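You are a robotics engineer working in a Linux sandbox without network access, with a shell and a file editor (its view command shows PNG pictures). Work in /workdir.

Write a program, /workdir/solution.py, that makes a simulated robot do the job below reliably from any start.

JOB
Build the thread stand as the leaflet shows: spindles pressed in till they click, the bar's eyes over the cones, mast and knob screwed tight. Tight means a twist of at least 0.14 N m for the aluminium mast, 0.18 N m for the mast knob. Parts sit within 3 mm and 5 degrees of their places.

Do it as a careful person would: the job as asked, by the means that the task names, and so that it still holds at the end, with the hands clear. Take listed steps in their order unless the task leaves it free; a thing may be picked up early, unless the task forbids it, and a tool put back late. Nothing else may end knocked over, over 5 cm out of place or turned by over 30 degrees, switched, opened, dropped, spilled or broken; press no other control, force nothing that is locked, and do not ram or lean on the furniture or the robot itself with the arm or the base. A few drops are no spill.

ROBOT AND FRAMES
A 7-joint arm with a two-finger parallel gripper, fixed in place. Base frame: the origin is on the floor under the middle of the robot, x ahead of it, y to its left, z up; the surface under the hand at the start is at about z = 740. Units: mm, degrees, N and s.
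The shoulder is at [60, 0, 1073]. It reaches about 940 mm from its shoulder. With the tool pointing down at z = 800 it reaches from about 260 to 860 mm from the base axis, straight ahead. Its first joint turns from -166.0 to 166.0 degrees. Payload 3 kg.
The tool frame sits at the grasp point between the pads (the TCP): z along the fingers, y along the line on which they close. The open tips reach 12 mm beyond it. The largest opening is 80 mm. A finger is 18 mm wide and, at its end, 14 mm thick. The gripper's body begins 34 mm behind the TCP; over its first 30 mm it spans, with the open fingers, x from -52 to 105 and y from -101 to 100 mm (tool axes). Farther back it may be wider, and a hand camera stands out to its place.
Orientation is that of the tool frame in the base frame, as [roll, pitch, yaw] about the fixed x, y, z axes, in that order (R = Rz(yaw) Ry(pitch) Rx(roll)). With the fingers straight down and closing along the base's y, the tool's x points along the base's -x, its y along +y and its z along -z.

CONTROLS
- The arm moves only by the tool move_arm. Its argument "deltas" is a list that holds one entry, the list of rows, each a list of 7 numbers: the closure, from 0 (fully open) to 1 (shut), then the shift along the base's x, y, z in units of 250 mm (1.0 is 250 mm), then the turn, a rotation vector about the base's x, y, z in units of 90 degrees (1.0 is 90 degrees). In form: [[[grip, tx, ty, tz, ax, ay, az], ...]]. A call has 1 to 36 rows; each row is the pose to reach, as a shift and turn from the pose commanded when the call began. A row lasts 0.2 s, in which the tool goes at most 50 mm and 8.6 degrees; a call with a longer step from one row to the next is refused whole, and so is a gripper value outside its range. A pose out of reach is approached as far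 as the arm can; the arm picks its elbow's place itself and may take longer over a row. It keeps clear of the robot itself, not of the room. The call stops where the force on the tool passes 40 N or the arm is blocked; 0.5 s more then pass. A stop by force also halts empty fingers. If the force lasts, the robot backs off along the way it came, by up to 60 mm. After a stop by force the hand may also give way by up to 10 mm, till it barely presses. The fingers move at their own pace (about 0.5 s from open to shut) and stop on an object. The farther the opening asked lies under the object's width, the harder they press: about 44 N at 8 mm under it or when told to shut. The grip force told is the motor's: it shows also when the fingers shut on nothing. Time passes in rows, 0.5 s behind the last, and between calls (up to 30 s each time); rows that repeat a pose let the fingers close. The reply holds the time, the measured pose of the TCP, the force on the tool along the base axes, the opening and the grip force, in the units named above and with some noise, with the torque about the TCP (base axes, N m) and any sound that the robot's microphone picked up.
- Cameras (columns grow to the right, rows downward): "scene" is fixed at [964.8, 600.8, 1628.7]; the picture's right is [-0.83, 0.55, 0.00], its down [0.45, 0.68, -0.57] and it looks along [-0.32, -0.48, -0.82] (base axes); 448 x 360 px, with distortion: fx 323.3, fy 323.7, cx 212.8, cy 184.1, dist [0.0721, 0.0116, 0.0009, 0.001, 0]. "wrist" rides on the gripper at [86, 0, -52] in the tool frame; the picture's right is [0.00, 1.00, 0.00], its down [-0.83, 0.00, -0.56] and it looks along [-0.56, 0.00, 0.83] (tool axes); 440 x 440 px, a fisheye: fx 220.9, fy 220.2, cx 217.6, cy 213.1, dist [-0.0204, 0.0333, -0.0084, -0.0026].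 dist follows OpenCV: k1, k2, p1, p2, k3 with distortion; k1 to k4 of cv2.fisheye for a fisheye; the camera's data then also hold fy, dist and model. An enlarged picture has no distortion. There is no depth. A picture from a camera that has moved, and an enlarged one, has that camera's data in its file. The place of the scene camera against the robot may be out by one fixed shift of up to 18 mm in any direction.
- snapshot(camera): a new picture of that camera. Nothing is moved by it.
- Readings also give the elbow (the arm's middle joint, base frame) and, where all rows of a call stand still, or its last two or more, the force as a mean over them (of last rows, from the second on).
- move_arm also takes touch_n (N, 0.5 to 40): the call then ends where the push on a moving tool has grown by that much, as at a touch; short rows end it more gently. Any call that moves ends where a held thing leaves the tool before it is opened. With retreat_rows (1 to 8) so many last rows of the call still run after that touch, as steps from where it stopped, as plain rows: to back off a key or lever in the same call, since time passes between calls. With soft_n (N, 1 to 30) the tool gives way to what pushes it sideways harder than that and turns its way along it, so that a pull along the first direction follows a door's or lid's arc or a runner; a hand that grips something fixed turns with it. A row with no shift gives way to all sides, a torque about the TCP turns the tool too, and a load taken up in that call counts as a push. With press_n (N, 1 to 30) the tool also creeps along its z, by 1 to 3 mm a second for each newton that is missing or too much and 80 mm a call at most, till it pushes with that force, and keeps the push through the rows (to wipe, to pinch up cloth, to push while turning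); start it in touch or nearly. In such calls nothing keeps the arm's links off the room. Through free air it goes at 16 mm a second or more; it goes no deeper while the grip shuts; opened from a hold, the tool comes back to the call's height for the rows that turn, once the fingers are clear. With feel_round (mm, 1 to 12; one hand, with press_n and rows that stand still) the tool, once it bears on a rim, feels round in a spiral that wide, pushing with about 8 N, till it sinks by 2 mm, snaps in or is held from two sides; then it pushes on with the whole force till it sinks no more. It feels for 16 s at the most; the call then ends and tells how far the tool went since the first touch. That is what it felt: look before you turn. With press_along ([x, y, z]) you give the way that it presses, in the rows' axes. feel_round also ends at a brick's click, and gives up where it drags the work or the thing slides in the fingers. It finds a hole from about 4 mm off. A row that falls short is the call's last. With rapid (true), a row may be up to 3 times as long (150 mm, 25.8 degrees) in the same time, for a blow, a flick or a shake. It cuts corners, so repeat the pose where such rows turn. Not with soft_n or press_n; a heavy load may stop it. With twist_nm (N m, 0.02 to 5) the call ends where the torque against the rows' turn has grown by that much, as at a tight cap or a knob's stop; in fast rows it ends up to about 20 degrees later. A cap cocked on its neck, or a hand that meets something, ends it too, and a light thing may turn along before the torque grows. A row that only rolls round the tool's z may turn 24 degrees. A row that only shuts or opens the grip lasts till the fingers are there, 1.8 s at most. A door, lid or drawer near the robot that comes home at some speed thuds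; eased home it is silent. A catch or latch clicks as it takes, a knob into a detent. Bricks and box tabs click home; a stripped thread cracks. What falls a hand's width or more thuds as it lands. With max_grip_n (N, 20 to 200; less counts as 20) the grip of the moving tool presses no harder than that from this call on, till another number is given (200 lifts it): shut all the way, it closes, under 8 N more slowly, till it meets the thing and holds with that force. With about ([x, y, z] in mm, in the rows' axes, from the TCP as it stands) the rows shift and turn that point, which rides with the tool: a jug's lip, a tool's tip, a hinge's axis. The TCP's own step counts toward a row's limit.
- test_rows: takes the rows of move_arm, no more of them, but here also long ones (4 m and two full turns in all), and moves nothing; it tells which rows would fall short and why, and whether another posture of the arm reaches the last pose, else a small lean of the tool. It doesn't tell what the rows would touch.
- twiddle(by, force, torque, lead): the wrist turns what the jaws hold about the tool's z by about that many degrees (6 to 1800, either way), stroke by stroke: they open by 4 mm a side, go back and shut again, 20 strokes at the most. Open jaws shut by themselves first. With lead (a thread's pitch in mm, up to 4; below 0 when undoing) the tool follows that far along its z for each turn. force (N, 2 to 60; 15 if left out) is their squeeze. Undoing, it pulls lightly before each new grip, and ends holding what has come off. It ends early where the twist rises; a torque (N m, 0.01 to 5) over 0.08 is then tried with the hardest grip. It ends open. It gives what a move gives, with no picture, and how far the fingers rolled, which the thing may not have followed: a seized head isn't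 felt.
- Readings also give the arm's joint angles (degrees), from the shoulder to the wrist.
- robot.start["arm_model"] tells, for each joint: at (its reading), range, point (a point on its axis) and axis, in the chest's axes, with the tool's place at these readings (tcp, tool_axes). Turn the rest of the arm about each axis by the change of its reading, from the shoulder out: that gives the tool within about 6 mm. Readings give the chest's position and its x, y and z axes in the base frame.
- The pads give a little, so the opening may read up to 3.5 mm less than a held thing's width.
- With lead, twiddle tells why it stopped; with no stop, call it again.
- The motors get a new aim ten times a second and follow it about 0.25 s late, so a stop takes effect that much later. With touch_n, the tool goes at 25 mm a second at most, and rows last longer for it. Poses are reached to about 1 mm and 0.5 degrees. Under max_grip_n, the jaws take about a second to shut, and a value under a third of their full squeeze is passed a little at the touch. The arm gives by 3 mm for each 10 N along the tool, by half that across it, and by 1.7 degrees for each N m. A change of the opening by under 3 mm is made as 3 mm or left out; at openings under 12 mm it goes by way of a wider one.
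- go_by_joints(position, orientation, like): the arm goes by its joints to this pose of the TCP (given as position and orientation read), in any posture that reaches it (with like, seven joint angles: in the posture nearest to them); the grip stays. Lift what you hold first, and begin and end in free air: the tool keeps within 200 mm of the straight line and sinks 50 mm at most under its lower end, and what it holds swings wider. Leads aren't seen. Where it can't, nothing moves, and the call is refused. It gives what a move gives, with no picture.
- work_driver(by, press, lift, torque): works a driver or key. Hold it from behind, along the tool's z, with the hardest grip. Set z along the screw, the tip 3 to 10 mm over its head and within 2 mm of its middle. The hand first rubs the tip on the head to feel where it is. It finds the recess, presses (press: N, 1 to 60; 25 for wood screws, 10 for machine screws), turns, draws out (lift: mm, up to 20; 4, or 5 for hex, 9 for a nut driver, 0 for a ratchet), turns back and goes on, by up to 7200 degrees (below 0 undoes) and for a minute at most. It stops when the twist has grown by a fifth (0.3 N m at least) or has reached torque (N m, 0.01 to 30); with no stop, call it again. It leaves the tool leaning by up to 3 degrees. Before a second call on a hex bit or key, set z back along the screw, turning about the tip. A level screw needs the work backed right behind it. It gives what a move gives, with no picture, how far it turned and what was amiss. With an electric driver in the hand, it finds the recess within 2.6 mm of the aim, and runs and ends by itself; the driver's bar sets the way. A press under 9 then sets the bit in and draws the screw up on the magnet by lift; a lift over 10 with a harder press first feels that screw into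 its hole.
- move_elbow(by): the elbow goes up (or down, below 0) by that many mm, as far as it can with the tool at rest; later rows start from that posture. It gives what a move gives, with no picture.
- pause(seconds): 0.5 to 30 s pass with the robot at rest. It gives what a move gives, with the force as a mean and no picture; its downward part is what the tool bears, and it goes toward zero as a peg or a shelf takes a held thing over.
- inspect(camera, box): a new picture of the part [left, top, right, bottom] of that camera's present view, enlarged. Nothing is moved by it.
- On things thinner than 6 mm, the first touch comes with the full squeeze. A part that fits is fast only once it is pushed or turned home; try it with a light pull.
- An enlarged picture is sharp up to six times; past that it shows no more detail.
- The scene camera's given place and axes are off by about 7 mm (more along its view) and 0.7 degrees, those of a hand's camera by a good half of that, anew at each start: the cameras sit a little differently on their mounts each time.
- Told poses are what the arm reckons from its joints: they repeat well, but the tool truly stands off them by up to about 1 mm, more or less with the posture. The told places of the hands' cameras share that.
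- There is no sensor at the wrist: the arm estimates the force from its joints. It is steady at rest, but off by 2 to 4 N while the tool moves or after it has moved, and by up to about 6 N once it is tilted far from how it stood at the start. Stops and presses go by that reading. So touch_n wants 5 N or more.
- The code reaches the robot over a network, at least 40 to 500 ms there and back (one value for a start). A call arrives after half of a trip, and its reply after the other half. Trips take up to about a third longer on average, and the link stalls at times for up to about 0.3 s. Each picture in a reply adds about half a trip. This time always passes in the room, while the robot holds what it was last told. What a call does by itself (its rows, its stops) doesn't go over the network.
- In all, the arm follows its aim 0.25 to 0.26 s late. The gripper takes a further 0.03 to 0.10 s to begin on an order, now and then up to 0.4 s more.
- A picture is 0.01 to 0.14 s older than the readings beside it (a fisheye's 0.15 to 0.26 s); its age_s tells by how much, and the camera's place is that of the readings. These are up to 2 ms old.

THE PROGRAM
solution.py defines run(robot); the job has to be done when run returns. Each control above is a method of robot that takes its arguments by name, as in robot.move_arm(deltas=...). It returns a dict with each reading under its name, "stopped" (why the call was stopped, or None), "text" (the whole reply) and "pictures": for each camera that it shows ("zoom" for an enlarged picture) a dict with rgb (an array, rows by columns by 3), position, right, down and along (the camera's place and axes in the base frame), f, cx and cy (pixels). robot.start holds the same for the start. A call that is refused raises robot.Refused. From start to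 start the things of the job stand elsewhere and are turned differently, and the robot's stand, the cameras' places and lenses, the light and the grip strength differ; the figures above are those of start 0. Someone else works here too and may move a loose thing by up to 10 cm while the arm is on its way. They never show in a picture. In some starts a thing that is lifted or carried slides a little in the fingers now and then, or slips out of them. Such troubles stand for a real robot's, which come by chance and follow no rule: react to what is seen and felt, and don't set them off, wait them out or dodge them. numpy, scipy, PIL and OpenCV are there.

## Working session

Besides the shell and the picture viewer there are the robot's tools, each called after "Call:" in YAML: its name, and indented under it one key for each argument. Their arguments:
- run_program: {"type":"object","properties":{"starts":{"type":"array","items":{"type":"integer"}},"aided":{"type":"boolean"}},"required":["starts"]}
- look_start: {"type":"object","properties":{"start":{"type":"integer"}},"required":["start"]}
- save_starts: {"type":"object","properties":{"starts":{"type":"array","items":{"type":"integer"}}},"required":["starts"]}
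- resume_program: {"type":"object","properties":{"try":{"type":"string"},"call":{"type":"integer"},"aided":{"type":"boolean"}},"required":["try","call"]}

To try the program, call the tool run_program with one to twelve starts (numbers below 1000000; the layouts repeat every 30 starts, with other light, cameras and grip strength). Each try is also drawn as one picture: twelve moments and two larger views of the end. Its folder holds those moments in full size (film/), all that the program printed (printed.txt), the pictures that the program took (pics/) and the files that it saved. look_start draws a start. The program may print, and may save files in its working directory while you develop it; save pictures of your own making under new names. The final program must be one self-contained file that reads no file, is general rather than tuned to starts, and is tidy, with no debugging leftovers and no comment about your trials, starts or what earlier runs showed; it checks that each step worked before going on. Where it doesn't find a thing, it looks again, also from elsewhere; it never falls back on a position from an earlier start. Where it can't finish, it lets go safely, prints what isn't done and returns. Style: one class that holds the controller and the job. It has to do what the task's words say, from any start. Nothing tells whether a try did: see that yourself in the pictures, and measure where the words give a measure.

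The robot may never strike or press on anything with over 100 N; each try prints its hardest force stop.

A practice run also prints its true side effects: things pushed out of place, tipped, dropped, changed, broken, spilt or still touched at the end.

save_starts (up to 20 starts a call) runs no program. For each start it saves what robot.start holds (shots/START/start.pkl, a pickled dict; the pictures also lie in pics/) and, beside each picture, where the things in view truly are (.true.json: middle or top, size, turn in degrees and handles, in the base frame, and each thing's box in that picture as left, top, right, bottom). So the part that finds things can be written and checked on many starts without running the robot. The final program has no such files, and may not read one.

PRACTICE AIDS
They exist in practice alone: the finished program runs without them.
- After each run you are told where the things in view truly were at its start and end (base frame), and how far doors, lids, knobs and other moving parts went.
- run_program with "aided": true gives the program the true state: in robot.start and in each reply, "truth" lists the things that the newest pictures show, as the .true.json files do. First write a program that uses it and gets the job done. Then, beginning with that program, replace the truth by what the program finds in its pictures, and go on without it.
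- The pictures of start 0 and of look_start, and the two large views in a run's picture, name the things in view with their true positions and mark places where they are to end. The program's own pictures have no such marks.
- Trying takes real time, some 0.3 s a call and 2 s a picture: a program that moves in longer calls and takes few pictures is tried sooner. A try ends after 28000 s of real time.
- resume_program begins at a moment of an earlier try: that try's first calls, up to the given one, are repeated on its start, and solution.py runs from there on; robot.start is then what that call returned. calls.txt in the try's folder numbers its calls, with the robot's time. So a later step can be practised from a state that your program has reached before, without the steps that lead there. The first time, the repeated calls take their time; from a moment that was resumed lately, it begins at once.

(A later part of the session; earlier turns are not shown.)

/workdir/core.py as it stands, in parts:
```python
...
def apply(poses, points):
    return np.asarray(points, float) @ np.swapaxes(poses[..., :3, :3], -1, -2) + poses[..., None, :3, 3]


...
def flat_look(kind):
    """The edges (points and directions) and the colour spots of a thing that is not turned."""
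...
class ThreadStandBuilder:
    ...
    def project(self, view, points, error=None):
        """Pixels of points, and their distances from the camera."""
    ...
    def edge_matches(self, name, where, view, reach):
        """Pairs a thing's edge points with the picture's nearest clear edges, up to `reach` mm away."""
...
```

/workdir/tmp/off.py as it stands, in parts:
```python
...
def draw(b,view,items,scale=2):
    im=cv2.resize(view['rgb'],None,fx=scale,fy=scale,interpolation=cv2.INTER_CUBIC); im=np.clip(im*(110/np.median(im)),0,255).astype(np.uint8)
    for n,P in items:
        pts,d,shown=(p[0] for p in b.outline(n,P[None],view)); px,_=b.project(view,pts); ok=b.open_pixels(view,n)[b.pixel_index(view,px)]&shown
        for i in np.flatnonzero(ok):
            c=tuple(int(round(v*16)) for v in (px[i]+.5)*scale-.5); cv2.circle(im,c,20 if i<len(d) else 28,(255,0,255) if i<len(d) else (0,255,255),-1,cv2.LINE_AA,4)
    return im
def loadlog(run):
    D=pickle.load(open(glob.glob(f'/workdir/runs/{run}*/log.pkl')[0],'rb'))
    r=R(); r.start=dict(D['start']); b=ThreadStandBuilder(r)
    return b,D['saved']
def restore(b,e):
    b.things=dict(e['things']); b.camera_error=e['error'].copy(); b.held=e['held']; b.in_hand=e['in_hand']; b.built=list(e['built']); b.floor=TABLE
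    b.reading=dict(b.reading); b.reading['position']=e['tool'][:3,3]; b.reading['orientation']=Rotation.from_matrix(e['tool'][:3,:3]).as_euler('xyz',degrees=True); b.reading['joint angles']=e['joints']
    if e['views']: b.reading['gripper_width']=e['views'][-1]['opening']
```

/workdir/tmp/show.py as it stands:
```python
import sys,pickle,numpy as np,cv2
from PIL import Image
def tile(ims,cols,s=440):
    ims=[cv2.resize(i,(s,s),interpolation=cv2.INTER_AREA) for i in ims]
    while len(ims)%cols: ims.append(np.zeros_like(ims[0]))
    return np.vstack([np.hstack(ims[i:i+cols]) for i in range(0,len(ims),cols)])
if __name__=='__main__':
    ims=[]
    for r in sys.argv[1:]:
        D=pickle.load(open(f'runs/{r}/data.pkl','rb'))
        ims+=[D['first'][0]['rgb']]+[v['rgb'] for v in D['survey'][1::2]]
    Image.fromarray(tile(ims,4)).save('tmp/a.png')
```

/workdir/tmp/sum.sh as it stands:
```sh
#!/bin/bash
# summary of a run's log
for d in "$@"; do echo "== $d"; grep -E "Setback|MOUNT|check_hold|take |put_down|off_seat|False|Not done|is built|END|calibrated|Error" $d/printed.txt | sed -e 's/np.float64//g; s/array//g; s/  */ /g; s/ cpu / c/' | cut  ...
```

Call:
run_program:
  starts: [6,2,3,4]
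  aided: true

```text
start 6: the program ran to its end; ended at 1000 s after 372 calls; force stops 0; side effects: none; picture: runs/020_start6/film.png
truly, at the start (base frame, mm): oblong iron foot middle [509.0, 565.0, 757.0], turned 57.0 degrees; cone holder middle [699.0, 266.0, 762.0], turned 168.0 degrees; red thread cone middle [600.0, 307.0, 792.0], turned -40.0 degrees; cone holder middle [672.0, 370.0, 764.0], turned -27.0 degrees; blue thread cone middle [507.0, 409.0, 762.0], turned -94.0 degrees; thread guide bar middle [363.0, 790.0, 760.0], turned 135.0 degrees; wooden spindle middle [332.0, 694.0, 800.0], turned 135.0 degrees; wooden spindle middle [289.0, 736.0, 800.0], turned 135.0 degrees; aluminium mast middle [238.0, 787.0, 844.0], turned 135.0 degrees; mast knob middle [283.0, 642.0, 748.0], turned 67.0 degrees; thread stand leaflet middle [292.0, 428.0, 873.0], turned 139.0 degrees
truly, at the end (base frame, mm): oblong iron foot middle [509.0, 565.0, 757.0], turned 57.0 degrees; cone holder middle [477.0, 517.0, 786.0], turned 87.0 degrees; red thread cone middle [478.0, 517.0, 825.0], turned 131.0 degrees; cone holder middle [541.0, 613.0, 786.0], turned -41.0 degrees; blue thread cone middle [540.0, 614.0, 825.0], turned 136.0 degrees; thread guide bar middle [509.0, 565.0, 941.0], turned 57.0 degrees; wooden spindle middle [477.0, 517.0, 809.0], turned 112.0 degrees; wooden spindle middle [541.0, 613.0, 809.0], turned 107.0 degrees; aluminium mast middle [509.0, 565.0, 858.0], turned 111.0 degrees; mast knob middle [509.0, 565.0, 953.0], turned 49.0 degrees; thread stand leaflet middle [292.0, 428.0, 873.0], turned 139.0 degrees
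 0.6} p[509.2, 564.3, 962.3] d[ 0.  -0.1  0.1] F[-1.6, 1.9, -2.9] T[-0.09, 0.08, -0.01] w44.6 g0.0
  #354 move_arm {'twist_nm': 0.6} p[509.2, 564.3, 962.2] d[ 0.  -0.1 -0. ] F[-1.3, 1.5, -3.4] T[0.05, -0.02, 0.05] w44.6 g0.0
  #355 move_arm  p[509.2, 564.4, 962.2] d[ 0.  0. -0.] F[-1.47, 1.64, -3.2] T[0.06, -0.03, 0.05] w29.0 g30.8
  #356 move_arm {'twist_nm': 0.6} p[509.1, 564.5, 962.0] d[-0.1  0.1 -0.2] F[-0.8, 1.7, -2.1] T[-0.03, -0.04, 0.44] w29.2 g31.1
  #357 move_arm {'twist_nm': 0.6} p[509.1, 564.5, 962.0] d[-0.1  0.1 -0.2] F[-1.3, 1.4, -2.0] T[-0.04, -0.06, 0.41] w29.2 g31.2
  #358 move_arm  p[509.1, 564.4, 961.9] d[-0.1 -0.  -0.2] F[-1.04, 1.21, -2.14] T[-0.03, -0.06, 0.15] w43.0 g0.0
  #359 move_arm  p[509.0, 564.8, 1012.3] d[-0.2  0.4  0.2] F[0.7, 1.7, -5.3] T[-0.01, 0.22, 0.06] w43.0 g0.0
  #360 move_arm  p[472.8, 555.3, 1084.2] d[0.1 0.7 0.2] F[-0.3, 2.1, -2.9] T[-0.09, -0.03, 0.05] w43.0 g0.1
  #361 inspect
[975s cpu 103] refine knob True [0.86] at [509.5  564.97 953.28] tilt 0.0 yaw -0.0 err [ 0.5  -0.03  0.28] true yaw 49.0
  #362 move_arm  p[519.8, 527.8, 1084.3] d[0.3 0.1 0. ] F[-2.7, 2.0, -3.9] T[-0.12, -0.16, -0.03] w43.0 g0.0
  #363 inspect
[980s cpu 104] refine knob True [0.85, 0.73] at [509.38 564.73 953.34] tilt 0.0 yaw 0.3 err [ 0.38 -0.27  0.34] true yaw 49.0
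[980s cpu 104] off_seat knob (np.float64(0.6912179319218777), np.float64(0.00011459665254114654))
  #364 move_arm  p[535.9, 538.5, 1069.2] d[-0.1 -0.  -0.1] F[-0.2, 1.2, -2.2] T[-0.03, 0.01, 0.11] w43.0 g0.1
  #365 inspect
[983s cpu 104] refine bar True [0.67] at [508.93 564.92 940.83] tilt 0.0 yaw 57.3 err [-0.07 -0.08 -0.17] true yaw 57.0
  #366 move_arm  p[493.9, 555.8, 1069.0] d[ 0.5 -0.3 -0.2] F[-0.8, 1.4, -1.2] T[-0.12, 0.02, -0.02] w43.0 g0.1
  #367 move_arm  p[472.0, 564.8, 1069.3] d[-0.1 -0.1  0.1] F[0.2, 1.7, -2.5] T[-0.02, 0.07, 0.05] w43.0 g0.1
  #368 inspect
[990s cpu 105] refine bar True [0.67, 0.64] at [508.94 564.88 940.88] tilt 0.0 yaw 57.3 err [-0.06 -0.12 -0.12] true yaw 57.0
[990s cpu 105] off_seat bar (np.float64(1.0767385428520013), np.float64(0.8628141746496141))
  #369 move_arm  p[443.4, 515.9, 1080.6] d[-0.1 -0.5 -0.4] F[-1.3, 2.2, -4.9] T[-0.07, -0.07, -0.05] w43.0 g0.0
  #370 move_arm  p[417.1, 471.2, 1092.5] d[ 0.1 -0.1  0.5] F[-2.8, 2.3, -1.4] T[-0.26, -0.2, -0.07] w43.0 g0.1
  #371 move_arm  p[401.0, 443.8, 1098.6] d[ 0.3  0.2 -0.2] F[-2.5, 2.2, -2.2] T[-0.01, -0.19, -0.09] w43.0 g0.0
  #372 inspect
The thread stand is built.
[1000s cpu 105] END

start 2: the program ran to its end; ended at 792 s after 272 calls; force stops 0; side effects: none; picture: runs/020_start2/film.png
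truly, at the start (base frame, mm): oblong iron foot middle [548.0, 490.0, 757.0], turned -134.0 degrees; cone holder middle [836.0, 286.0, 764.0], turned 136.0 degrees; red thread cone middle [784.0, 184.0, 800.0], turned 9.0 degrees; cone holder middle [767.0, 352.0, 764.0], turned 136.0 degrees; blue thread cone middle [717.0, 258.0, 800.0], turned 101.0 degrees; thread guide bar middle [410.0, 713.0, 760.0], turned 138.0 degrees; wooden spindle middle [384.0, 616.0, 800.0], turned 138.0 degrees; wooden spindle middle [339.0, 656.0, 800.0], turned 138.0 degrees; aluminium mast middle [285.0, 704.0, 844.0], turned 138.0 degrees; mast knob middle [425.0, 554.0, 748.0], turned 154.0 degrees; thread stand leaflet middle [408.0, 269.0, 873.0], turned 137.0 degrees; orange t-shirt middle [848.0, 79.0, 746.0], its own corners (two of the hem, then the upper outer ends) [[631.0, -28.0, 742.0], [636.0, -29.0, 756.0], [922.0, 148.0, 749.0], [942.0, 142.0, 748.0]], the middle of its top edge [1051.0, 164.0, 749.0], 47% lying open
truly, at the end (base frame, mm): oblong iron foot middle [548.0, 490.0, 757.0], turned -134.0 degrees; cone holder middle [588.0, 531.0, 786.0], turned 37.0 degrees; red thread cone middle [588.0, 531.0, 825.0], turned -9.0 degrees; cone holder middle [507.0, 449.0, 786.0], turned -62.0 degrees; blue thread cone middle [507.0, 449.0, 825.0], turned -118.0 degrees; thread guide bar middle [547.0, 490.0, 941.0], turned -133.0 degrees; wooden spindle middle [507.0, 449.0, 809.0], turned 126.0 degrees; aluminium mast middle [548.0, 490.0, 858.0], turned 106.0 degrees; mast knob middle [548.0, 490.0, 953.0], turned 168.0 degrees; thread stand leaflet middle [408.0, 269.0, 873.0], turned 137.0 degrees
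.5, 960.7] d[ 0.1 -0.1 -0.1] F[0.4, 2.2, -0.8] T[-0.23, 0.17, 0.02] w44.7 g0.1
  #254 move_arm {'twist_nm': 0.6} p[547.9, 490.6, 960.7] d[-0.1  0.  -0.1] F[2.0, 1.1, -1.2] T[-0.09, 0.22, 0.1] w44.7 g0.0
  #255 move_arm {'twist_nm': 0.6} p[547.8, 490.8, 960.7] d[-0.2  0.2 -0.1] F[0.4, 2.7, -1.8] T[-0.3, 0.1, 0.11] w44.7 g0.0
  #256 move_arm  p[547.9, 490.7, 960.7] d[-0.   0.1 -0. ] F[0.61, 2.68, -1.73] T[-0.32, 0.06, 0.14] w28.7 g42.2
  #257 move_arm {'twist_nm': 0.6} p[548.0, 490.6, 960.7] d[ 0.1 -0.  -0. ] F[0.6, 1.8, -0.8] T[-0.25, 0.07, 0.36] w28.7 g41.9
  #258 move_arm {'twist_nm': 0.6} p[548.0, 490.6, 960.7] d[ 0. -0. -0.] F[-0.1, 1.2, -0.6] T[-0.17, -0.12, 0.55] w28.7 g41.6
  #259 move_arm {'twist_nm': 0.6} p[548.0, 490.6, 960.7] d[ 0. -0. -0.] F[-1.4, 2.7, -0.4] T[0.02, -0.19, 0.46] w28.7 g42.2
  #260 move_arm  p[548.2, 490.5, 960.7] d[ 0.2 -0.1 -0. ] F[-1.02, 2.5, -1.16] T[-0.24, -0.08, 0.13] w42.6 g0.1
  #261 move_arm  p[547.5, 490.8, 1010.5] d[-0.5  0.2 -0.2] F[0.6, 2.3, -4.6] T[-0.25, 0.05, -0.11] w42.6 g0.0
  #262 move_arm  p[519.9, 463.4, 1083.9] d[-0.4  0.2 -0.1] F[2.9, 3.5, -3.6] T[-0.3, 0.26, -0.07] w42.6 g0.2
  #263 inspect
[771s cpu 63] refine knob True [0.86] at [547.7  490.64 952.64] tilt 0.0 yaw -0.6 err [-0.3   0.64 -0.36] true yaw 168.0
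  #264 move_arm  p[520.3, 518.1, 1083.4] d[-0.1  0.1 -0.2] F[-0.4, -0.2, 0.6] T[0.03, -0.12, -0.03] w42.6 g0.1
  #265 inspect
[776s cpu 64] refine knob True [0.86, 0.75] at [547.18 490.03 954.01] tilt 0.0 yaw 0.1 err [-0.82  0.03  1.01] true yaw 168.0
[776s cpu 64] off_seat knob (np.float64(1.1689385572037891), np.float64(0.00011459665254114654))
  #266 move_arm  p[521.4, 516.9, 1069.2] d[-0.1  0.4 -0.1] F[-0.9, 3.9, 0.3] T[-0.53, -0.22, 0.26] w42.6 g0.0
  #267 inspect
[779s cpu 65] refine bar True [0.57] at [546.49 490.14 941.37] tilt 0.0 yaw -133.4 err [-0.51  0.14  0.37] true yaw -133.0
  #268 move_arm  p[520.2, 464.4, 1069.8] d[-0.2  0.3  0.1] F[1.5, 5.1, -0.4] T[-0.58, 0.08, 0.16] w42.6 g0.1
  #269 inspect
[784s cpu 65] refine bar True [0.57, 0.64] at [546.75 490.09 941.09] tilt 0.0 yaw -133.3 err [-0.25  0.09  0.09] true yaw -133.0
[784s cpu 65] off_seat bar (np.float64(0.9100532327704639), np.float64(0.6352448579816041))
  #270 move_arm  p[476.7, 425.6, 1087.0] d[ 0.3 -0.2  0.2] F[-0.6, 0.9, -0.5] T[-0.12, 0.08, 0.05] w42.6 g0.1
  #271 move_arm  p[445.3, 398.8, 1098.6] d[ 0.  -0.  -0.2] F[1.1, 3.0, 0.0] T[-0.21, 0.16, 0.07] w42.6 g0.0
  #272 inspect
The thread stand is built.
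[792s cpu 65] END

start 3: the program ran to its end; ended at 1100 s after 488 calls; force stops 0; side effects: none; picture: runs/020_start3/film.png
truly, at the start (base frame, mm): oblong iron foot middle [579.0, 517.0, 757.0], turned 28.0 degrees; cone holder middle [702.0, 254.0, 756.0], turned -29.0 degrees; red thread cone middle [790.0, 190.0, 792.0], turned -86.0 degrees; cone holder middle [653.0, 378.0, 762.0], turned 16.0 degrees; blue thread cone middle [840.0, 305.0, 800.0], turned -49.0 degrees; thread guide bar middle [460.0, 693.0, 760.0], turned 141.0 degrees; wooden spindle middle [439.0, 595.0, 800.0], turned 141.0 degrees; wooden spindle middle [392.0, 632.0, 800.0], turned 141.0 degrees; aluminium mast middle [336.0, 677.0, 844.0], turned 141.0 degrees; mast knob middle [275.0, 726.0, 748.0], turned 109.0 degrees; thread stand leaflet middle [415.0, 339.0, 873.0], turned 137.0 degrees
truly, at the end (base frame, mm): oblong iron foot middle [579.0, 517.0, 757.0], turned 28.0 degrees; cone holder middle [528.0, 489.0, 786.0], turned 159.0 degrees; red thread cone middle [528.0, 489.0, 825.0], turned 52.0 degrees; cone holder middle [631.0, 543.0, 786.0], turned -117.0 degrees; blue thread cone middle [631.0, 544.0, 825.0], turned -6.0 degrees; thread guide bar middle [446.0, 539.0, 750.0], turned 52.0 degrees; wooden spindle middle [528.0, 490.0, 809.0], turned 132.0 degrees; wooden spindle middle [631.0, 544.0, 809.0], turned 130.0 degrees; aluminium mast middle [579.0, 517.0, 858.0], turned 118.0 degrees; mast knob middle [275.0, 726.0, 748.0], turned 109.0 degrees; thread stand leaflet middle [415.0, 339.0, 873.0], turned 137.0 degrees; mast board middle [412.0, 674.0, 754.0], turned 141.0 degrees
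oot at [578.45 516.22 757.5 ] tilt 0.0 yaw 27.7 err [-0.55 -0.78  0.5 ] true yaw 28.0
[1070s cpu 132] survey leaflet [480.47 409.88 740.  ]
[1070s cpu 132] survey first spindle at [527.11 489.23 808.5 ] tilt 0.0 yaw 27.7 err [-0.89 -0.77 -0.5 ] true yaw 132.0
[1070s cpu 132] survey second spindle at [629.78 543.22 808.5 ] tilt 0.0 yaw 27.7 err [-1.22 -0.78 -0.5 ] true yaw 130.0
[1070s cpu 132] survey mast at [578.45 516.22 858.  ] tilt 0.0 yaw 27.7 err [-0.55 -0.78 -0.  ] true yaw 118.0
[1070s cpu 132] survey first holder at [527.11 489.23 786.  ] tilt 0.0 yaw 27.7 err [-0.89  0.23 -0.  ] true yaw 159.0
[1070s cpu 132] survey second holder at [629.78 543.22 786.  ] tilt 0.0 yaw 27.7 err [-1.22  0.22 -0.  ] true yaw -117.0
[1070s cpu 132] survey red cone at [527.11 489.23 825.5 ] tilt 0.0 yaw 27.7 err [-0.89  0.23  0.5 ] true yaw 52.0
[1070s cpu 132] survey blue cone at [629.78 543.22 825.5 ] tilt 0.0 yaw 27.7 err [-1.22 -0.78  0.5 ] true yaw -6.0
[1070s cpu 132] survey knob at [274.23 727.24 747.78] tilt 11.6 yaw -0.4 err [-0.77  1.24 -0.22] true yaw 109.0
[1070s cpu 132] survey rack at [412.47 672.54 754.  ] tilt 0.0 yaw 141.6
[1070s cpu 132] survey tray at [788.74 368.02 744.  ] tilt 0.0 yaw 134.1
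[1070s cpu 132] survey bar at [716.45 -30.45 745.2 ] tilt 3.2 yaw 133.6 err [ 270.45 -569.45   -4.8 ] true yaw 52.0
  #479 move_arm  p[709.0, 93.1, 948.3] d[ 0.6 -0.8 -0.3] F[-0.4, -0.9, 1.1] T[-0.01, 0.15, -0.13] w63.4 g0.0
  #480 move_arm  p[751.8, -39.9, 873.7] d[-0.2  0.1  0.2] F[-0.4, -2.0, 0.8] T[-0.07, -0.18, 0.03] w63.4 g0.0
  #481 inspect
[1083s cpu 133] refine bar False [0.02] at [716.45 -30.45 745.2 ] tilt 3.2 yaw 133.6 err [ 270.45 -569.45   -4.8 ] true yaw 52.0
  #482 move_arm  p[557.1, 445.4, 993.6] d[ 0.5 -1.4  0. ] F[1.9, -0.8, 1.6] T[0.05, 0.28, 0.09] w63.4 g0.0
  #483 move_arm  p[458.8, 690.7, 893.4] d[-0.1  0.4 -0.1] F[-0.7, -1.9, 0.7] T[0.24, 0.01, 0.04] w63.4 g0.0
  #484 inspect
[1092s cpu 133] refine bar False [0.0] at [460.02 692.25 760.  ] tilt 0.0 yaw 141.6 err [ 14.02 153.25  10.  ] true yaw 52.0
  #485 move_arm  p[604.3, 542.3, 1069.7] d[-0.2  0.   0.4] F[-0.8, -1.2, 0.9] T[-0.02, -0.02, 0.01] w63.4 g0.1
  #486 inspect
[1096s cpu 134] refine bar False [0.0] at [578.45 516.22 941.  ] tilt 0.0 yaw 27.7 err [132.45 -22.78 191.  ] true yaw 52.0
Setback: the bar is not found.
  #487 move_arm  p[445.7, 397.9, 1099.1] d[-0.3 -0.1  0.3] F[-0.7, 0.4, 0.7] T[-0.12, -0.19, -0.1] w63.4 g0.0
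  #488 inspect
Not done: bar, knob.
[1100s cpu 134] END

start 4: the program ran to its end; ended at 842 s after 331 calls; force stops 0; side effects: none; picture: runs/020_start4/film.png
truly, at the start (base frame, mm): oblong iron foot middle [638.0, 537.0, 757.0], turned 146.0 degrees; cone holder middle [817.0, 248.0, 764.0], turned 58.0 degrees; red thread cone middle [728.0, 167.0, 792.0], turned -158.0 degrees; cone holder middle [758.0, 388.0, 764.0], turned 135.0 degrees; blue thread cone middle [567.0, 370.0, 763.0], turned 26.0 degrees; thread guide bar middle [434.0, 641.0, 760.0], turned 118.0 degrees; wooden spindle middle [376.0, 559.0, 800.0], turned 118.0 degrees; wooden spindle middle [347.0, 612.0, 800.0], turned 118.0 degrees; aluminium mast middle [313.0, 675.0, 844.0], turned 118.0 degrees; mast knob middle [384.0, 622.0, 756.0], turned 28.0 degrees; thread stand leaflet middle [377.0, 296.0, 873.0], turned 134.0 degrees; orange t-shirt middle [848.0, 79.0, 746.0], its own corners (two of the hem, then the upper outer ends) [[631.0, -28.0, 742.0], [636.0, -29.0, 756.0], [922.0, 148.0, 749.0], [942.0, 142.0, 748.0]], the middle of its top edge [1051.0, 164.0, 749.0], 47% lying open
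truly, at the end (base frame, mm): oblong iron foot middle [638.0, 537.0, 757.0], turned 146.0 degrees; cone holder middle [687.0, 504.0, 786.0], turned 79.0 degrees; red thread cone middle [686.0, 504.0, 825.0], turned -134.0 degrees; cone holder middle [591.0, 570.0, 786.0], turned 72.0 degrees; blue thread cone middle [591.0, 571.0, 825.0], turned -66.0 degrees; thread guide bar middle [638.0, 537.0, 941.0], turned 146.0 degrees; wooden spindle middle [686.0, 505.0, 809.0], turned 108.0 degrees; wooden spindle middle [590.0, 570.0, 809.0], turned 108.0 degrees; aluminium mast middle [638.0, 537.0, 858.0], turned 86.0 degrees; mast knob middle [524.0, 561.0, 748.0], turned -16.0 degrees; thread stand leaflet middle [377.0, 296.0, 873.0], turned 134.0 degrees; mast board middle [382.0, 642.0, 754.0], turned 118.0 degrees
 be gripped.
  #312 move_arm  p[503.7, 529.1, 877.6] d[-0.1  0.4 -0.4] F[0.06, 1.22, 1.99] T[-0.19, 0.1, 0.03] w29.9 g0.1
[783s cpu 96] MOUNT knob
  #313 move_arm  p[503.6, 529.1, 878.5] d[-0.1  0.5  0.1] F[0.75, 1.15, 1.69] T[-0.18, 0.16, 0.01] w29.9 g0.0
  #314 inspect
[785s cpu 97] refine knob True [0.85] at [522.96 561.88 747.98] tilt 178.7 yaw 0.0 err [-1.04  0.88 -0.02] true yaw -16.0
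  #315 move_arm  p[489.0, 580.7, 878.5] d[-0.5 -0.5 -0.5] F[1.1, 0.8, 3.1] T[-0.27, 0.2, 0.07] w29.9 g0.1
  #316 inspect
[790s cpu 99] refine knob True [0.83, 0.82] at [523.3  562.19 747.41] tilt 178.5 yaw -0.0 err [-0.7   1.19 -0.59] true yaw -16.0
Setback: the knob cannot be gripped.
  #317 move_arm  p[489.5, 581.2, 878.7] d[ 0.1  0.1 -0.2] F[0.88, 1.22, 3.21] T[-0.23, 0.2, 0.23] w40.0 g0.0
[800s cpu 106] MOUNT knob
  #318 move_arm  p[486.2, 572.4, 878.5] d[0.2 0.2 0.1] F[-0.2, 2.1, 0.2] T[-0.34, 0.03, -0.06] w40.0 g0.0
  #319 inspect
[803s cpu 107] refine knob True [0.79] at [523.35 562.01 747.53] tilt 177.5 yaw 0.0 err [-0.65  1.01 -0.47] true yaw -16.0
  #320 move_arm  p[504.4, 528.5, 878.3] d[ 0.4 -0.1 -0.2] F[1.0, 1.6, 0.6] T[-0.14, 0.06, 0.09] w40.0 g0.1
  #321 inspect
[808s cpu 108] refine knob True [0.8, 0.8] at [523.29 561.94 747.5 ] tilt 178.6 yaw -0.0 err [-0.71  0.94 -0.5 ] true yaw -16.0
Setback: the knob cannot be gripped.
  #322 move_arm  p[504.4, 528.5, 878.3] d[ 0.3 -0.  -0.2] F[0.97, 1.47, 0.79] T[-0.13, 0.05, 0.09] w49.9 g0.1
[816s cpu 114] MOUNT knob
  #323 move_arm  p[504.4, 528.5, 878.3] d[ 0.4  0.  -0.2] F[0.9, 1.5, 0.8] T[-0.14, 0.05, 0.1] w49.9 g0.1
  #324 inspect
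[818s cpu 115] refine knob True [0.84] at [522.95 561.83 747.69] tilt 178.3 yaw 0.0 err [-1.05  0.83 -0.31] true yaw -16.0
  #325 move_arm  p[489.2, 581.2, 879.0] d[-0.3  0.1  0.3] F[-0.2, 2.0, 1.4] T[-0.26, 0.05, 0.17] w49.9 g0.0
  #326 inspect
[824s cpu 116] refine knob True [0.81, 0.82] at [523.25 561.91 747.47] tilt 178.7 yaw -0.0 err [-0.75  0.91 -0.53] true yaw -16.0
Setback: the knob cannot be gripped.
  #327 move_arm  p[489.3, 581.2, 879.0] d[-0.1  0.   0.2] F[-0.14, 2.0, 1.34] T[-0.27, 0.05, 0.18] w60.0 g0.1
  #328 move_arm  p[475.9, 503.9, 966.2] d[-0.5 -0.2  0.6] F[2.6, 0.5, 0.8] T[-0.17, 0.21, -0.02] w60.0 g0.0
  #329 move_arm  p[464.4, 432.6, 1047.1] d[0.1 0.5 0.4] F[1.6, 1.6, 0.0] T[-0.37, 0.0, -0.01] w60.0 g0.2
  #330 move_arm  p[456.7, 385.8, 1099.4] d[ 0.1 -0.1  0.6] F[2.5, 0.5, 1.4] T[-0.18, -0.02, -0.01] w60.0 g0.1
  #331 inspect
Not done: knob.
[842s cpu 121] END
```

```bash
cd /workdir && W=190 tmp/sum.sh runs/020_start3 | head -70
```

```text
== runs/020_start3
[67s c21] calibrated [ 0.81 -2.95 -1.23 -0.08 -0.22 -0.47] at [579.31 515.97 757.5 ] tilt 0.0 yaw 27.6 err [ 0.31 -1.03 0.5 ] true yaw 28.0
[84s c33] take blue cone point [-0. -0. 86.] tilt 24.0 tool [839.89 304.72 833.65] lean (([ 18.38, -15.43, 0. ]), (-130.02475032267876))
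[108s c33] put_down blue cone [798.44 307.8 748.09]
[110s c34] check_hold blue cone shift [ 0. 0. -0.] turn [0. 0. 0.] score 0.42 at [798.68 308.45 825.39] tilt 0.2 yaw -129.3 err [-0.32 -0.55 -0.61] true yaw -48.0
[127s c39] MOUNT first spindle
[141s c41] take first spindle point [ 0. -0. 85.] tilt 0.0 tool [438.93 594.27 832.92] lean (([-0., 0., 0.]), (-53.429934925884886))
[159s c42] check_hold first spindle shift [0. 0. 0.] turn [0. 0. 0.] score 0.58 at [528.12 489.11 847.65] tilt 0.1 yaw -62.2 err [ 0.12 0.11 -0.35] true yaw 133.0
[174s c42] MOUNT second spindle
[182s c43] take second spindle point [ 0. -0. 85.] tilt 0.0 tool [392.03 631.81 832.6 ] lean (([-0., -0., 0.]), (-168.43348247386123))
[201s c45] check_hold second spindle shift [0. 0. 0.] turn [0. 0. 0.] score 0.83 at [631.4 542.14 847.89] tilt 0.1 yaw 177.4 err [ 0.4 0.14 -0.11] true yaw 128.0
[215s c45] MOUNT mast
[223s c46] take mast point [ 0. -0. 168.] tilt 0.0 tool [335.85 676.34 916.48] lean (([-0., -0., 0.]), (-53.45410679064215))
[242s c48] check_hold mast shift [0. 0. 0.] turn [0. 0. 0.] score 0.58 at [579.35 515.25 895.89] tilt 0.1 yaw -77.4 err [ 0.35 -0.75 0.89] true yaw 118.0
[407s c49] off_seat mast ((0.5308047182404524), (0.00011459665254114654))
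[407s c49] MOUNT first holder
[417s c50] take first holder point [ 0. -0. 28.] tilt 0.0 tool [702.14 252.95 768.07] lean (([-0., -0., 0.]), (170.10219817054005))
[442s c52] check_hold first holder shift [0. 0. 0.] turn [0. 0. 0.] score 0.25 at [527.82 488.9 901.67] tilt 0.1 yaw -2.2 err [ 0.82 -0.1 -0.33] true yaw 159.0
[464s c53] off_seat first holder ((0.8114611126467868), (0.00011459665254114654))
[464s c53] MOUNT second holder
[473s c54] take second holder point [ 0. -0. 28.] tilt 0.0 tool [650.4 376.93 773.6 ] lean (([ 2.72, -13.02, 0. ]), (10.199385391681563))
[499s c56] check_hold second holder shift [0. 0. 0.] turn [0. 0. 0.] score 0.25 at [630.81 542.95 902.28] tilt 0.1 yaw -122.6 err [-0.19 -0.05 0.28] true yaw -117.0
[525s c57] off_seat second holder ((0.4531477422814974), (0.00011459665254114654))
[525s c57] MOUNT red cone
[535s c59] take red cone point [ 0. -0. 86.] tilt 0.0 tool [790.31 189.04 825.85] lean (([-0., 0., 0.]), (-144.93797678888714))
[559s c60] check_hold red cone shift [0. 0. 0.] turn [0. 0. 0.] score 0.45 at [527.5 489.39 938.93] tilt 0.1 yaw -7.2 err [ 0.5 0.39 -0.07] true yaw 52.0
[583s c62] off_seat red cone ((0.5510770928857767), (0.00011459665254114654))
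[583s c62] MOUNT blue cone
[592s c66] take blue cone point [ 0. -0. 86.] tilt 0.0 tool [798.87 307.77 833.87] lean (([ 0., 0., -0.]), (136.18166628555812))
[615s c68] check_hold blue cone shift [0. 0. 0.] turn [0. 0. 0.] score 0.5 at [631.45 542.89 938.14] tilt 0.0 yaw 177.4 err [ 0.45 -0.11 0.14] true yaw -6.0
[640s c69] off_seat blue cone ((0.24964081706747748), (0.00011459665254114654))
[640s c69] MOUNT bar
[651s c71] take bar point [-48. -0. 14.] tilt 0.0 tool [497.55 662.81 769.63] lean (([-0., 0., 0.]), (141.45196467215595))
[674s c72] refine foot False [0.04] at [579.25 515.92 757.5 ] tilt 0.0 yaw 27.6 err [ 0.25 -1.08 0.5 ] true yaw 28.0
[689s c74] check_hold bar shift [0. 0. 0.] turn [0. 0. 0.] score 0.56 at [579.48 392.13 932.16] tilt 0.2 yaw -90.1 err [0.48 0.13 0.16] true yaw -91.0
[697s c74] refine foot False [0.04] at [579.5 515.77 757.5 ] tilt 0.0 yaw 27.6 err [ 0.5 -1.23 0.5 ] true yaw 28.0
[713s c77] check_hold bar shift [0. 0. 0.] turn [0. 0. 0.] score 0.62 at [491.65 602.67 931.98] tilt 0.2 yaw 135.2 err [ 0.65 -0.33 -0.02] true yaw 135.0
[722s c77] refine foot False [0.05] at [579.12 515.88 757.5 ] tilt 0.0 yaw 27.6 err [ 0.12 -1.12 0.5 ] true yaw 28.0
[737s c80] check_hold bar shift [0. 0. 0.] turn [0. 0. 0.] score 0.63 at [578.67 392.93 931.36] tilt 0.2 yaw -90.2 err [ 0.67 -0.07 0.36] true yaw -90.0
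[746s c80] refine foot False [0.04] at [579.23 515.73 757.5 ] tilt 0.0 yaw 27.6 err [ 0.23 -1.27 0.5 ] true yaw 28.0
[762s c82] check_hold bar shift [0. 0. 0.] turn [0. 0. 0.] score 0.69 at [491.93 603.54 931.68] tilt 0.1 yaw 135.3 err [-0.07 -0.46 -0.32] true yaw 135.0
Setback: the bar does not keep still in the hand.
[762s c82] MOUNT bar
[770s c83] refine foot False [0.05] at [579.12 515.85 757.5 ] tilt 0.0 yaw 27.7 err [ 0.12 -1.15 0.5 ] true yaw 28.0
[785s c85] check_hold bar shift [0. 0. 0.] turn [0. 0. 0.] score 0.63 at [578.86 392.83 931.76] tilt 0.2 yaw -90.0 err [-0.14 0.83 -0.24] true yaw -90.0
[793s c85] refine foot False [0.04] at [579.37 515.74 757.5 ] tilt 0.0 yaw 27.7 err [ 0.37 -1.26 0.5 ] true yaw 28.0
[809s c87] check_hold bar shift [0. 0. 0.] turn [0. 0. 0.] score 0.66 at [492.24 603.24 931.9 ] tilt 0.2 yaw 135.1 err [ 0.24 -0.76 -0.1 ] true yaw 135.0
[817s c87] refine foot False [0.05] at [579.28 515.93 757.5 ] tilt 0.0 yaw 27.7 err [ 0.28 -1.07 0.5 ] true yaw 28.0
[832s c89] check_hold bar shift [0. 0. 0.] turn [0. 0. 0.] score 0.68 at [578.99 392.33 931.56] tilt 0.1 yaw -89.8 err [-0.01 0.33 0.56] true yaw -90.0
[840s c90] check_hold bar shift [0. 0. 0.] turn [0. 0. 0.] score 0.49 at [579.44 515.86 982.76] tilt 0.1 yaw 27.8 err [-0.56 -0.14 -0.24] true yaw 28.0
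Setback: the bar does not keep still in the hand.
[840s c90] MOUNT bar
[844s c91] check_hold bar shift [0. 0. 0.] turn [0. 0. 0.] score 0.62 at [576.64 520.56 982.76] tilt 0.1 yaw 27.8 err [-0.36 -0.44 -0.24] true yaw 28.0
[858s c92] refine bar False [0.02] at [577.42 519.9 941. ] tilt 0.0 yaw 27.5 err [131.42 -19.1 191. ] true yaw 52.0
[858s c92] off_seat bar None
Setback: the bar does not sit in its place.
[860s c92] MOUNT bar
[862s c92] refine bar False [0.02] at [577.42 519.9 941. ] tilt 0.0 yaw 27.5 err [131.42 -19.1 191. ] true yaw 52.0
[879s c95] refine bar False [0.01] at [717.27 -31.04 744.44] tilt 18.5 yaw 130.3 err [ 271.27 -570.04 -5.56] true yaw 52.0
[887s c96] refine bar False [0.0] at [460.02 692.25 760. ] tilt 0.0 yaw 141.6 err [ 14.02 153.25 10. ] true yaw 52.0
[891s c96] refine bar False [0.01] at [578.45 516.22 941. ] tilt 0.0 yaw 27.7 err [132.45 -22.78 191. ] true yaw 52.0
[908s c99] refine bar False [0.04] at [742.87 -53.04 755.54] tilt 19.2 yaw 132.3 err [ 296.87 -592.04 5.54] true yaw 52.0
[916s c100] refine bar False [0.0] at [460.02 692.25 760. ] tilt 0.0 yaw 141.6 err [ 14.02 153.25 10. ] true yaw 52.0
[919s c100] refine bar False [0.0] at [578.45 516.22 941. ] tilt 0.0 yaw 27.7 err [132.45 -22.78 191. ] true yaw 52.0
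Setback: the bar is not found.
[921s c100] MOUNT bar
[938s c104] refine bar False [0.05] at [739.05 -50.61 748.9 ] tilt 17.3 yaw 133.3 err [ 293.05 -589.61 -1.1 ] true yaw 52.0
[946s c105] refine bar False [0.0] at [460.02 692.25 760. ] tilt 0.0 yaw 141.6 err [ 14.02 153.25 10. ] true yaw 52.0
[950s c105] refine bar False [0.0] at [578.45 516.22 941. ] tilt 0.0 yaw 27.7 err [132.45 -22.78 191. ] true yaw 52.0
[967s c109] refine bar False [0.03] at [719.38 -28.28 757.11] tilt 22.5 yaw 132.1 err [ 273.38 -567.28 7.11] true yaw 52.0
```

```bash
cd /workdir && grep -n "MOUNT knob" -A22 -m1 runs/020_start4/printed.txt | cut -c1-260; grep -n "Setback" runs/020_start4/printed.txt | head -4;  W=190 tmp/sum.sh runs/020_start4 | grep -A12 "MOUNT knob" | head -24
```

```text
445:[698s cpu 75] MOUNT knob
446-  #281 move_arm  p[345.0, 611.9, 888.1] d[-0.  -0.2  0.2] F[0.5, -0.1, 1.8] T[-0.07, 0.17, 0.14] w32.4 g0.0
447-  #282 inspect
448-[702s cpu 76] refine knob True [0.85] at [382.44 622.96 756.29] tilt 0.0 yaw 0.4 err [-1.56  0.96  0.29] true yaw 28.0
449-  #283 move_arm  p[392.4, 585.3, 887.2] d[-0.  -0.4 -0.1] F[0.2, 1.9, 0.9] T[-0.25, -0.15, 0.19] w32.4 g0.1
450-  #284 inspect
451-[708s cpu 77] refine knob True [0.84, 0.76] at [382.2  622.86 756.67] tilt 0.0 yaw -0.2 err [-1.8   0.86  0.67] true yaw 28.0
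452-[708s cpu 78] take knob point [ 0.  -0.  17.5] tilt 0.0 tool [382.2  622.86 766.17] lean (array([ 0.,  0., -0.]), np.float64(-125.2473486832844))
453-  #285 move_arm  p[392.4, 585.3, 887.2] d[-0.  -0.3 -0.1] F[0.28, 1.9, 0.98] T[-0.22, -0.12, 0.19] w42.6 g0.1
454-  #286 move_arm  p[382.3, 622.2, 816.0] d[ 0.1 -0.7 -0.2] F[1.0, 0.5, 1.7] T[-0.07, 0.16, 0.12] w42.6 g0.1
455-  #287 move_elbow {'by': 150} p[382.1, 623.3, 816.2] d[-0.1  0.6  0.1] F[2.2, 1.3, 1.1] T[-0.25, 0.13, -0.04] w42.6 g0.1 out of reach, approached as far as the arm can: row 1
456-  #288 inspect
457-[716s cpu 79] refine knob True [0.84, 0.76, 0.77] at [382.22 622.87 756.63] tilt 0.0 yaw -0.2 err [-1.78  0.87  0.63] true yaw 28.0
458-  #289 move_arm  p[382.5, 623.3, 806.2] d[0.3 0.4 0.1] F[0.9, 2.4, 1.2] T[-0.25, 0.13, 0.26] w42.6 g0.1
459-  #290 move_arm {'touch_n': 10} p[382.4, 622.8, 766.0] d[ 0.2 -0.1 -0.1] F[2.3, 2.1, 1.1] T[-0.26, 0.12, 0.1] w42.6 g0.0
460-  #291 move_arm  p[382.4, 622.8, 766.1] d[ 0.1 -0.   0. ] F[2.28, 2.03, 1.02] T[-0.27, 0.12, 0.1] w28.8 g39.7
461-  #292 move_arm {'touch_n': 12} p[382.2, 622.9, 816.1] d[-0.1  0.1  0. ] F[0.9, 1.6, 0.5] T[-0.23, 0.26, -0.04] w28.8 g39.8
462-  #293 move_arm  p[535.8, 507.5, 966.2] d[0. 0. 0.] F[2.0, 1.2, 1.1] T[0.05, 0.08, 0.1] w0.0 g30.7 heard: thud stopped in row 11: the held thing left the tool; the commanded pose is now the measured one
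463-Setback: stopped on the way: stopped in row 11: the held thing left the tool; the commanded pose is now the measured one.
464-  #294 move_arm  p[535.9, 507.5, 966.5] d[0.1 0.  0.3] F[1.93, 1.08, 0.97] T[0.07, 0.02, 0.09] w9.9 g0.1
465-[730s cpu 80] MOUNT knob
466-  #295 move_arm  p[382.8, 522.7, 1042.7] d[0.3 0.2 0.2] F[1.6, 1.5, -0.6] T[-0.12, -0.02, 0.06] w9.9 g0.1
467-  #296 move_arm  p[269.7, 533.5, 1098.7] d[ 0.2 -0.1 -0.1] F[-0.3, 0.4, 0.1] T[0.06, -0.13, -0.06] w9.9 g0.2
262:Setback: stopped on the way: stopped in row 10: the held thing left the tool; the commanded pose is now the measured one.
342:Setback: the blue cone has slipped out.
463:Setback: stopped on the way: stopped in row 11: the held thing left the tool; the commanded pose is now the measured one.
494:Setback: the knob cannot be gripped.
[698s c75] MOUNT knob
[708s c78] take knob point [ 0. -0. 17.5] tilt 0.0 tool [382.2 622.86 766.17] lean (([ 0., 0., -0.]), (-125.2473486832844))
Setback: stopped on the way: stopped in row 11: the held thing left the tool; the commanded pose is now the measured one.
[730s c80] MOUNT knob
Setback: the knob cannot be gripped.
[767s c88] MOUNT knob
Setback: the knob cannot be gripped.
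[783s c96] MOUNT knob
Setback: the knob cannot be gripped.
[800s c106] MOUNT knob
Setback: the knob cannot be gripped.
[816s c114] MOUNT knob
Setback: the knob cannot be gripped.
Not done: knob.
[842s c121] END
```

```bash
cd /workdir/tmp && cat ls.py v6.py; grep -n "refine foot" ../runs/020_start3/printed.txt | cut -c1-150 | tail -22 | head -8; grep -n "refine foot" ../runs/020_start3/printed.txt | cut -c1-150 | tail -3; sed -n '255,263p;336,343p' ../runs/020_start4/printed.txt | cut -c1-200
```

```text
from off import *
b,S=loadlog(sys.argv[1])
print([(i,e['what'],e['name'],len(e['views'])) for i,e in enumerate(S)][int(sys.argv[2]):int(sys.argv[3])])
from off import *
b,S=loadlog(sys.argv[1]); ims=[]
for i in map(int,sys.argv[2:]):
    e=S[i]; restore(b,e)
    for v in e['views']: ims.append(draw(b,v,[(e['name'],e['things'][e['name']])] if e['name'] else list(e['things'].items()),2))
Image.fromarray(tile(ims[:12],3,600)).save('/workdir/tmp/a.png')
412:[674s cpu 72] refine foot False [0.04] at [579.25 515.92 757.5 ] tilt 0.0 yaw 27.6 err [ 0.25 -1.08  0.5 ] true yaw 28.0
416:[681s cpu 73] refine foot True [0.72] at [579.44 515.76 757.5 ] tilt 0.0 yaw 27.7 err [ 0.44 -1.24  0.5 ] true yaw 28.0
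420:[689s cpu 73] refine foot True [0.36, 0.3] at [579.5  515.77 757.5 ] tilt 0.0 yaw 27.6 err [ 0.5  -1.23  0.5 ] true yaw 28.0
429:[697s cpu 74] refine foot False [0.04] at [579.5  515.77 757.5 ] tilt 0.0 yaw 27.6 err [ 0.5  -1.23  0.5 ] true yaw 28.0
433:[704s cpu 75] refine foot True [0.68] at [579.06 515.89 757.5 ] tilt 0.0 yaw 27.6 err [ 0.06 -1.11  0.5 ] true yaw 28.0
437:[713s cpu 76] refine foot True [0.39, 0.7] at [579.12 515.88 757.5 ] tilt 0.0 yaw 27.6 err [ 0.12 -1.12  0.5 ] true yaw 28.0
446:[722s cpu 77] refine foot False [0.05] at [579.12 515.88 757.5 ] tilt 0.0 yaw 27.6 err [ 0.12 -1.12  0.5 ] true yaw 28.0
450:[728s cpu 78] refine foot True [0.69] at [579.15 515.77 757.5 ] tilt 0.0 yaw 27.7 err [ 0.15 -1.23  0.5 ] true yaw 28.0
520:[823s cpu 88] refine foot True [0.63] at [578.95 516.   757.5 ] tilt 0.0 yaw 27.7 err [-0.05 -1.    0.5 ] true yaw 28.0
524:[832s cpu 89] refine foot True [0.34, 0.29] at [579.07 515.96 757.5 ] tilt 0.0 yaw 27.7 err [ 0.07 -1.04  0.5 ] true yaw 28.0
533:[840s cpu 90] refine foot True [0.16] at [577.42 519.9  757.5 ] tilt 0.0 yaw 27.5 err [-1.58  2.9   0.5 ] true yaw 28.0
  #162 inspect
[440s cpu 50] refine red cone True [0.69, 0.67, 0.5] at [727.95 167.83 792.13] tilt 0.0 yaw 0.0 err [-0.05  0.83  0.13] true yaw -158.0
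  #163 move_arm  p[727.4, 167.9, 865.9] d[-0.6  0.1  0.3] F[1.8, 1.1, 1.3] T[-0.08, 0.07, -0.02] w55.0 g0.1
  #164 move_arm {'touch_n': 10} p[727.7, 168.1, 825.7] d[-0.3  0.3  0.1] F[1.7, 2.5, 1.0] T[-0.17, 0.04, 0.08] w55.0 g0.1
  #165 move_arm  p[727.7, 168.1, 825.9] d[-0.2  0.2  0.2] F[1.73, 2.45, 1.16] T[-0.11, 0.06, 0.08] w39.3 g40.5
  #166 move_arm {'touch_n': 12} p[728.1, 167.7, 875.3] d[ 0.2 -0.2 -0.4] F[1.2, 1.3, -1.3] T[-0.27, 0.03, 0.04] w39.3 g39.8
  #167 move_arm  p[704.6, 350.0, 941.8] d[0. 0. 0.] F[0.5, 1.1, 1.1] T[0.05, -0.21, 0.03] w0.0 g26.1 heard: thud stopped in row 10: the held thing left the tool; the commanded pose is now the measured
Setback: stopped on the way: stopped in row 10: the held thing left the tool; the commanded pose is now the measured one.
  #168 move_arm  p[704.7, 350.0, 941.5] d[ 0.1  0.  -0.3] F[0.31, 1.54, 1.67] T[-0.04, -0.16, 0.06] w9.9 g0.1
  #211 inspect
[543s cpu 62] refine blue cone True [0.6, 0.53, 0.52] at [566.09 371.02 763.03] tilt 94.5 yaw -15.3 err [-0.91  1.02  0.03] true yaw 26.0
  #212 move_arm  p[542.7, 375.8, 801.4] d[ 0.5 -0.2  0.3] F[1.0, 2.4, 2.5] T[-0.29, 0.1, 0.18] w55.0 g0.2
  #213 move_arm {'touch_n': 10} p[542.1, 376.2, 761.3] d[-0.1  0.2  0.2] F[0.1, 2.0, 0.5] T[-0.19, -0.03, -0.1] w55.0 g0.2
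  #214 move_arm  p[541.7, 376.4, 761.2] d[-0.5  0.3  0. ] F[0.18, 2.06, 1.1] T[-0.08, 0.04, 0.08] w41.2 g39.9
  #215 move_arm {'touch_n': 12} p[541.7, 376.4, 798.3] d[0. 0. 0.] F[0.5, 0.6, 1.8] T[-0.22, -0.07, -0.03] w0.0 g19.5 stopped in row 8: the held thing left the tool; the commanded pose is now the meas
Setback: the blue cone has slipped out.
  #216 move_arm  p[541.6, 376.4, 798.3] d[-0.1  0.   0. ] F[0.36, 0.85, 1.91] T[-0.08, -0.07, -0.07] w9.9 g0.0
```

```bash
cd /workdir/tmp && cat > v10.py <<'EOF'
from off import *
b,S=loadlog('020_start3'); ims=[]
idx=[i for i,e in enumerate(S) if e['what']=='refine' and e['name']=='foot' and e['held']=='bar' and len(e['views'])==1]
print(idx)
for i in (idx[0],idx[1],idx[-1]):
    e=S[i]; restore(b,e); b.calibrated=True; v=e['views'][0]
    m=b.edge_matches('foot',b.things['foot'],v,1.0); print(len(m[0]), len(flat_look('foot')[0]))
    im=draw(b,v,[],2)
    for p in b.project(v,apply(b.things['foot'],m[0]))[0]: cv2.circle(im,tuple(int(x*2) for x in p),3,(255,0,255),-1)
    ims.append(im)
e=[e for e in S if e['what']=='survey'][-1]; restore(b,e)
for v in e['views'][:3]: ims.append(draw(b,v,[('bar',e['things']['bar'])],2))
Image.fromarray(tile(ims,3,600)).save('a.png')
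EOF
python3 v10.py
```

```text
[56, 57, 60, 61, 64, 65, 68, 69, 72, 73, 76, 77, 80, 81, 84]
64 176
60 176
70 176
```

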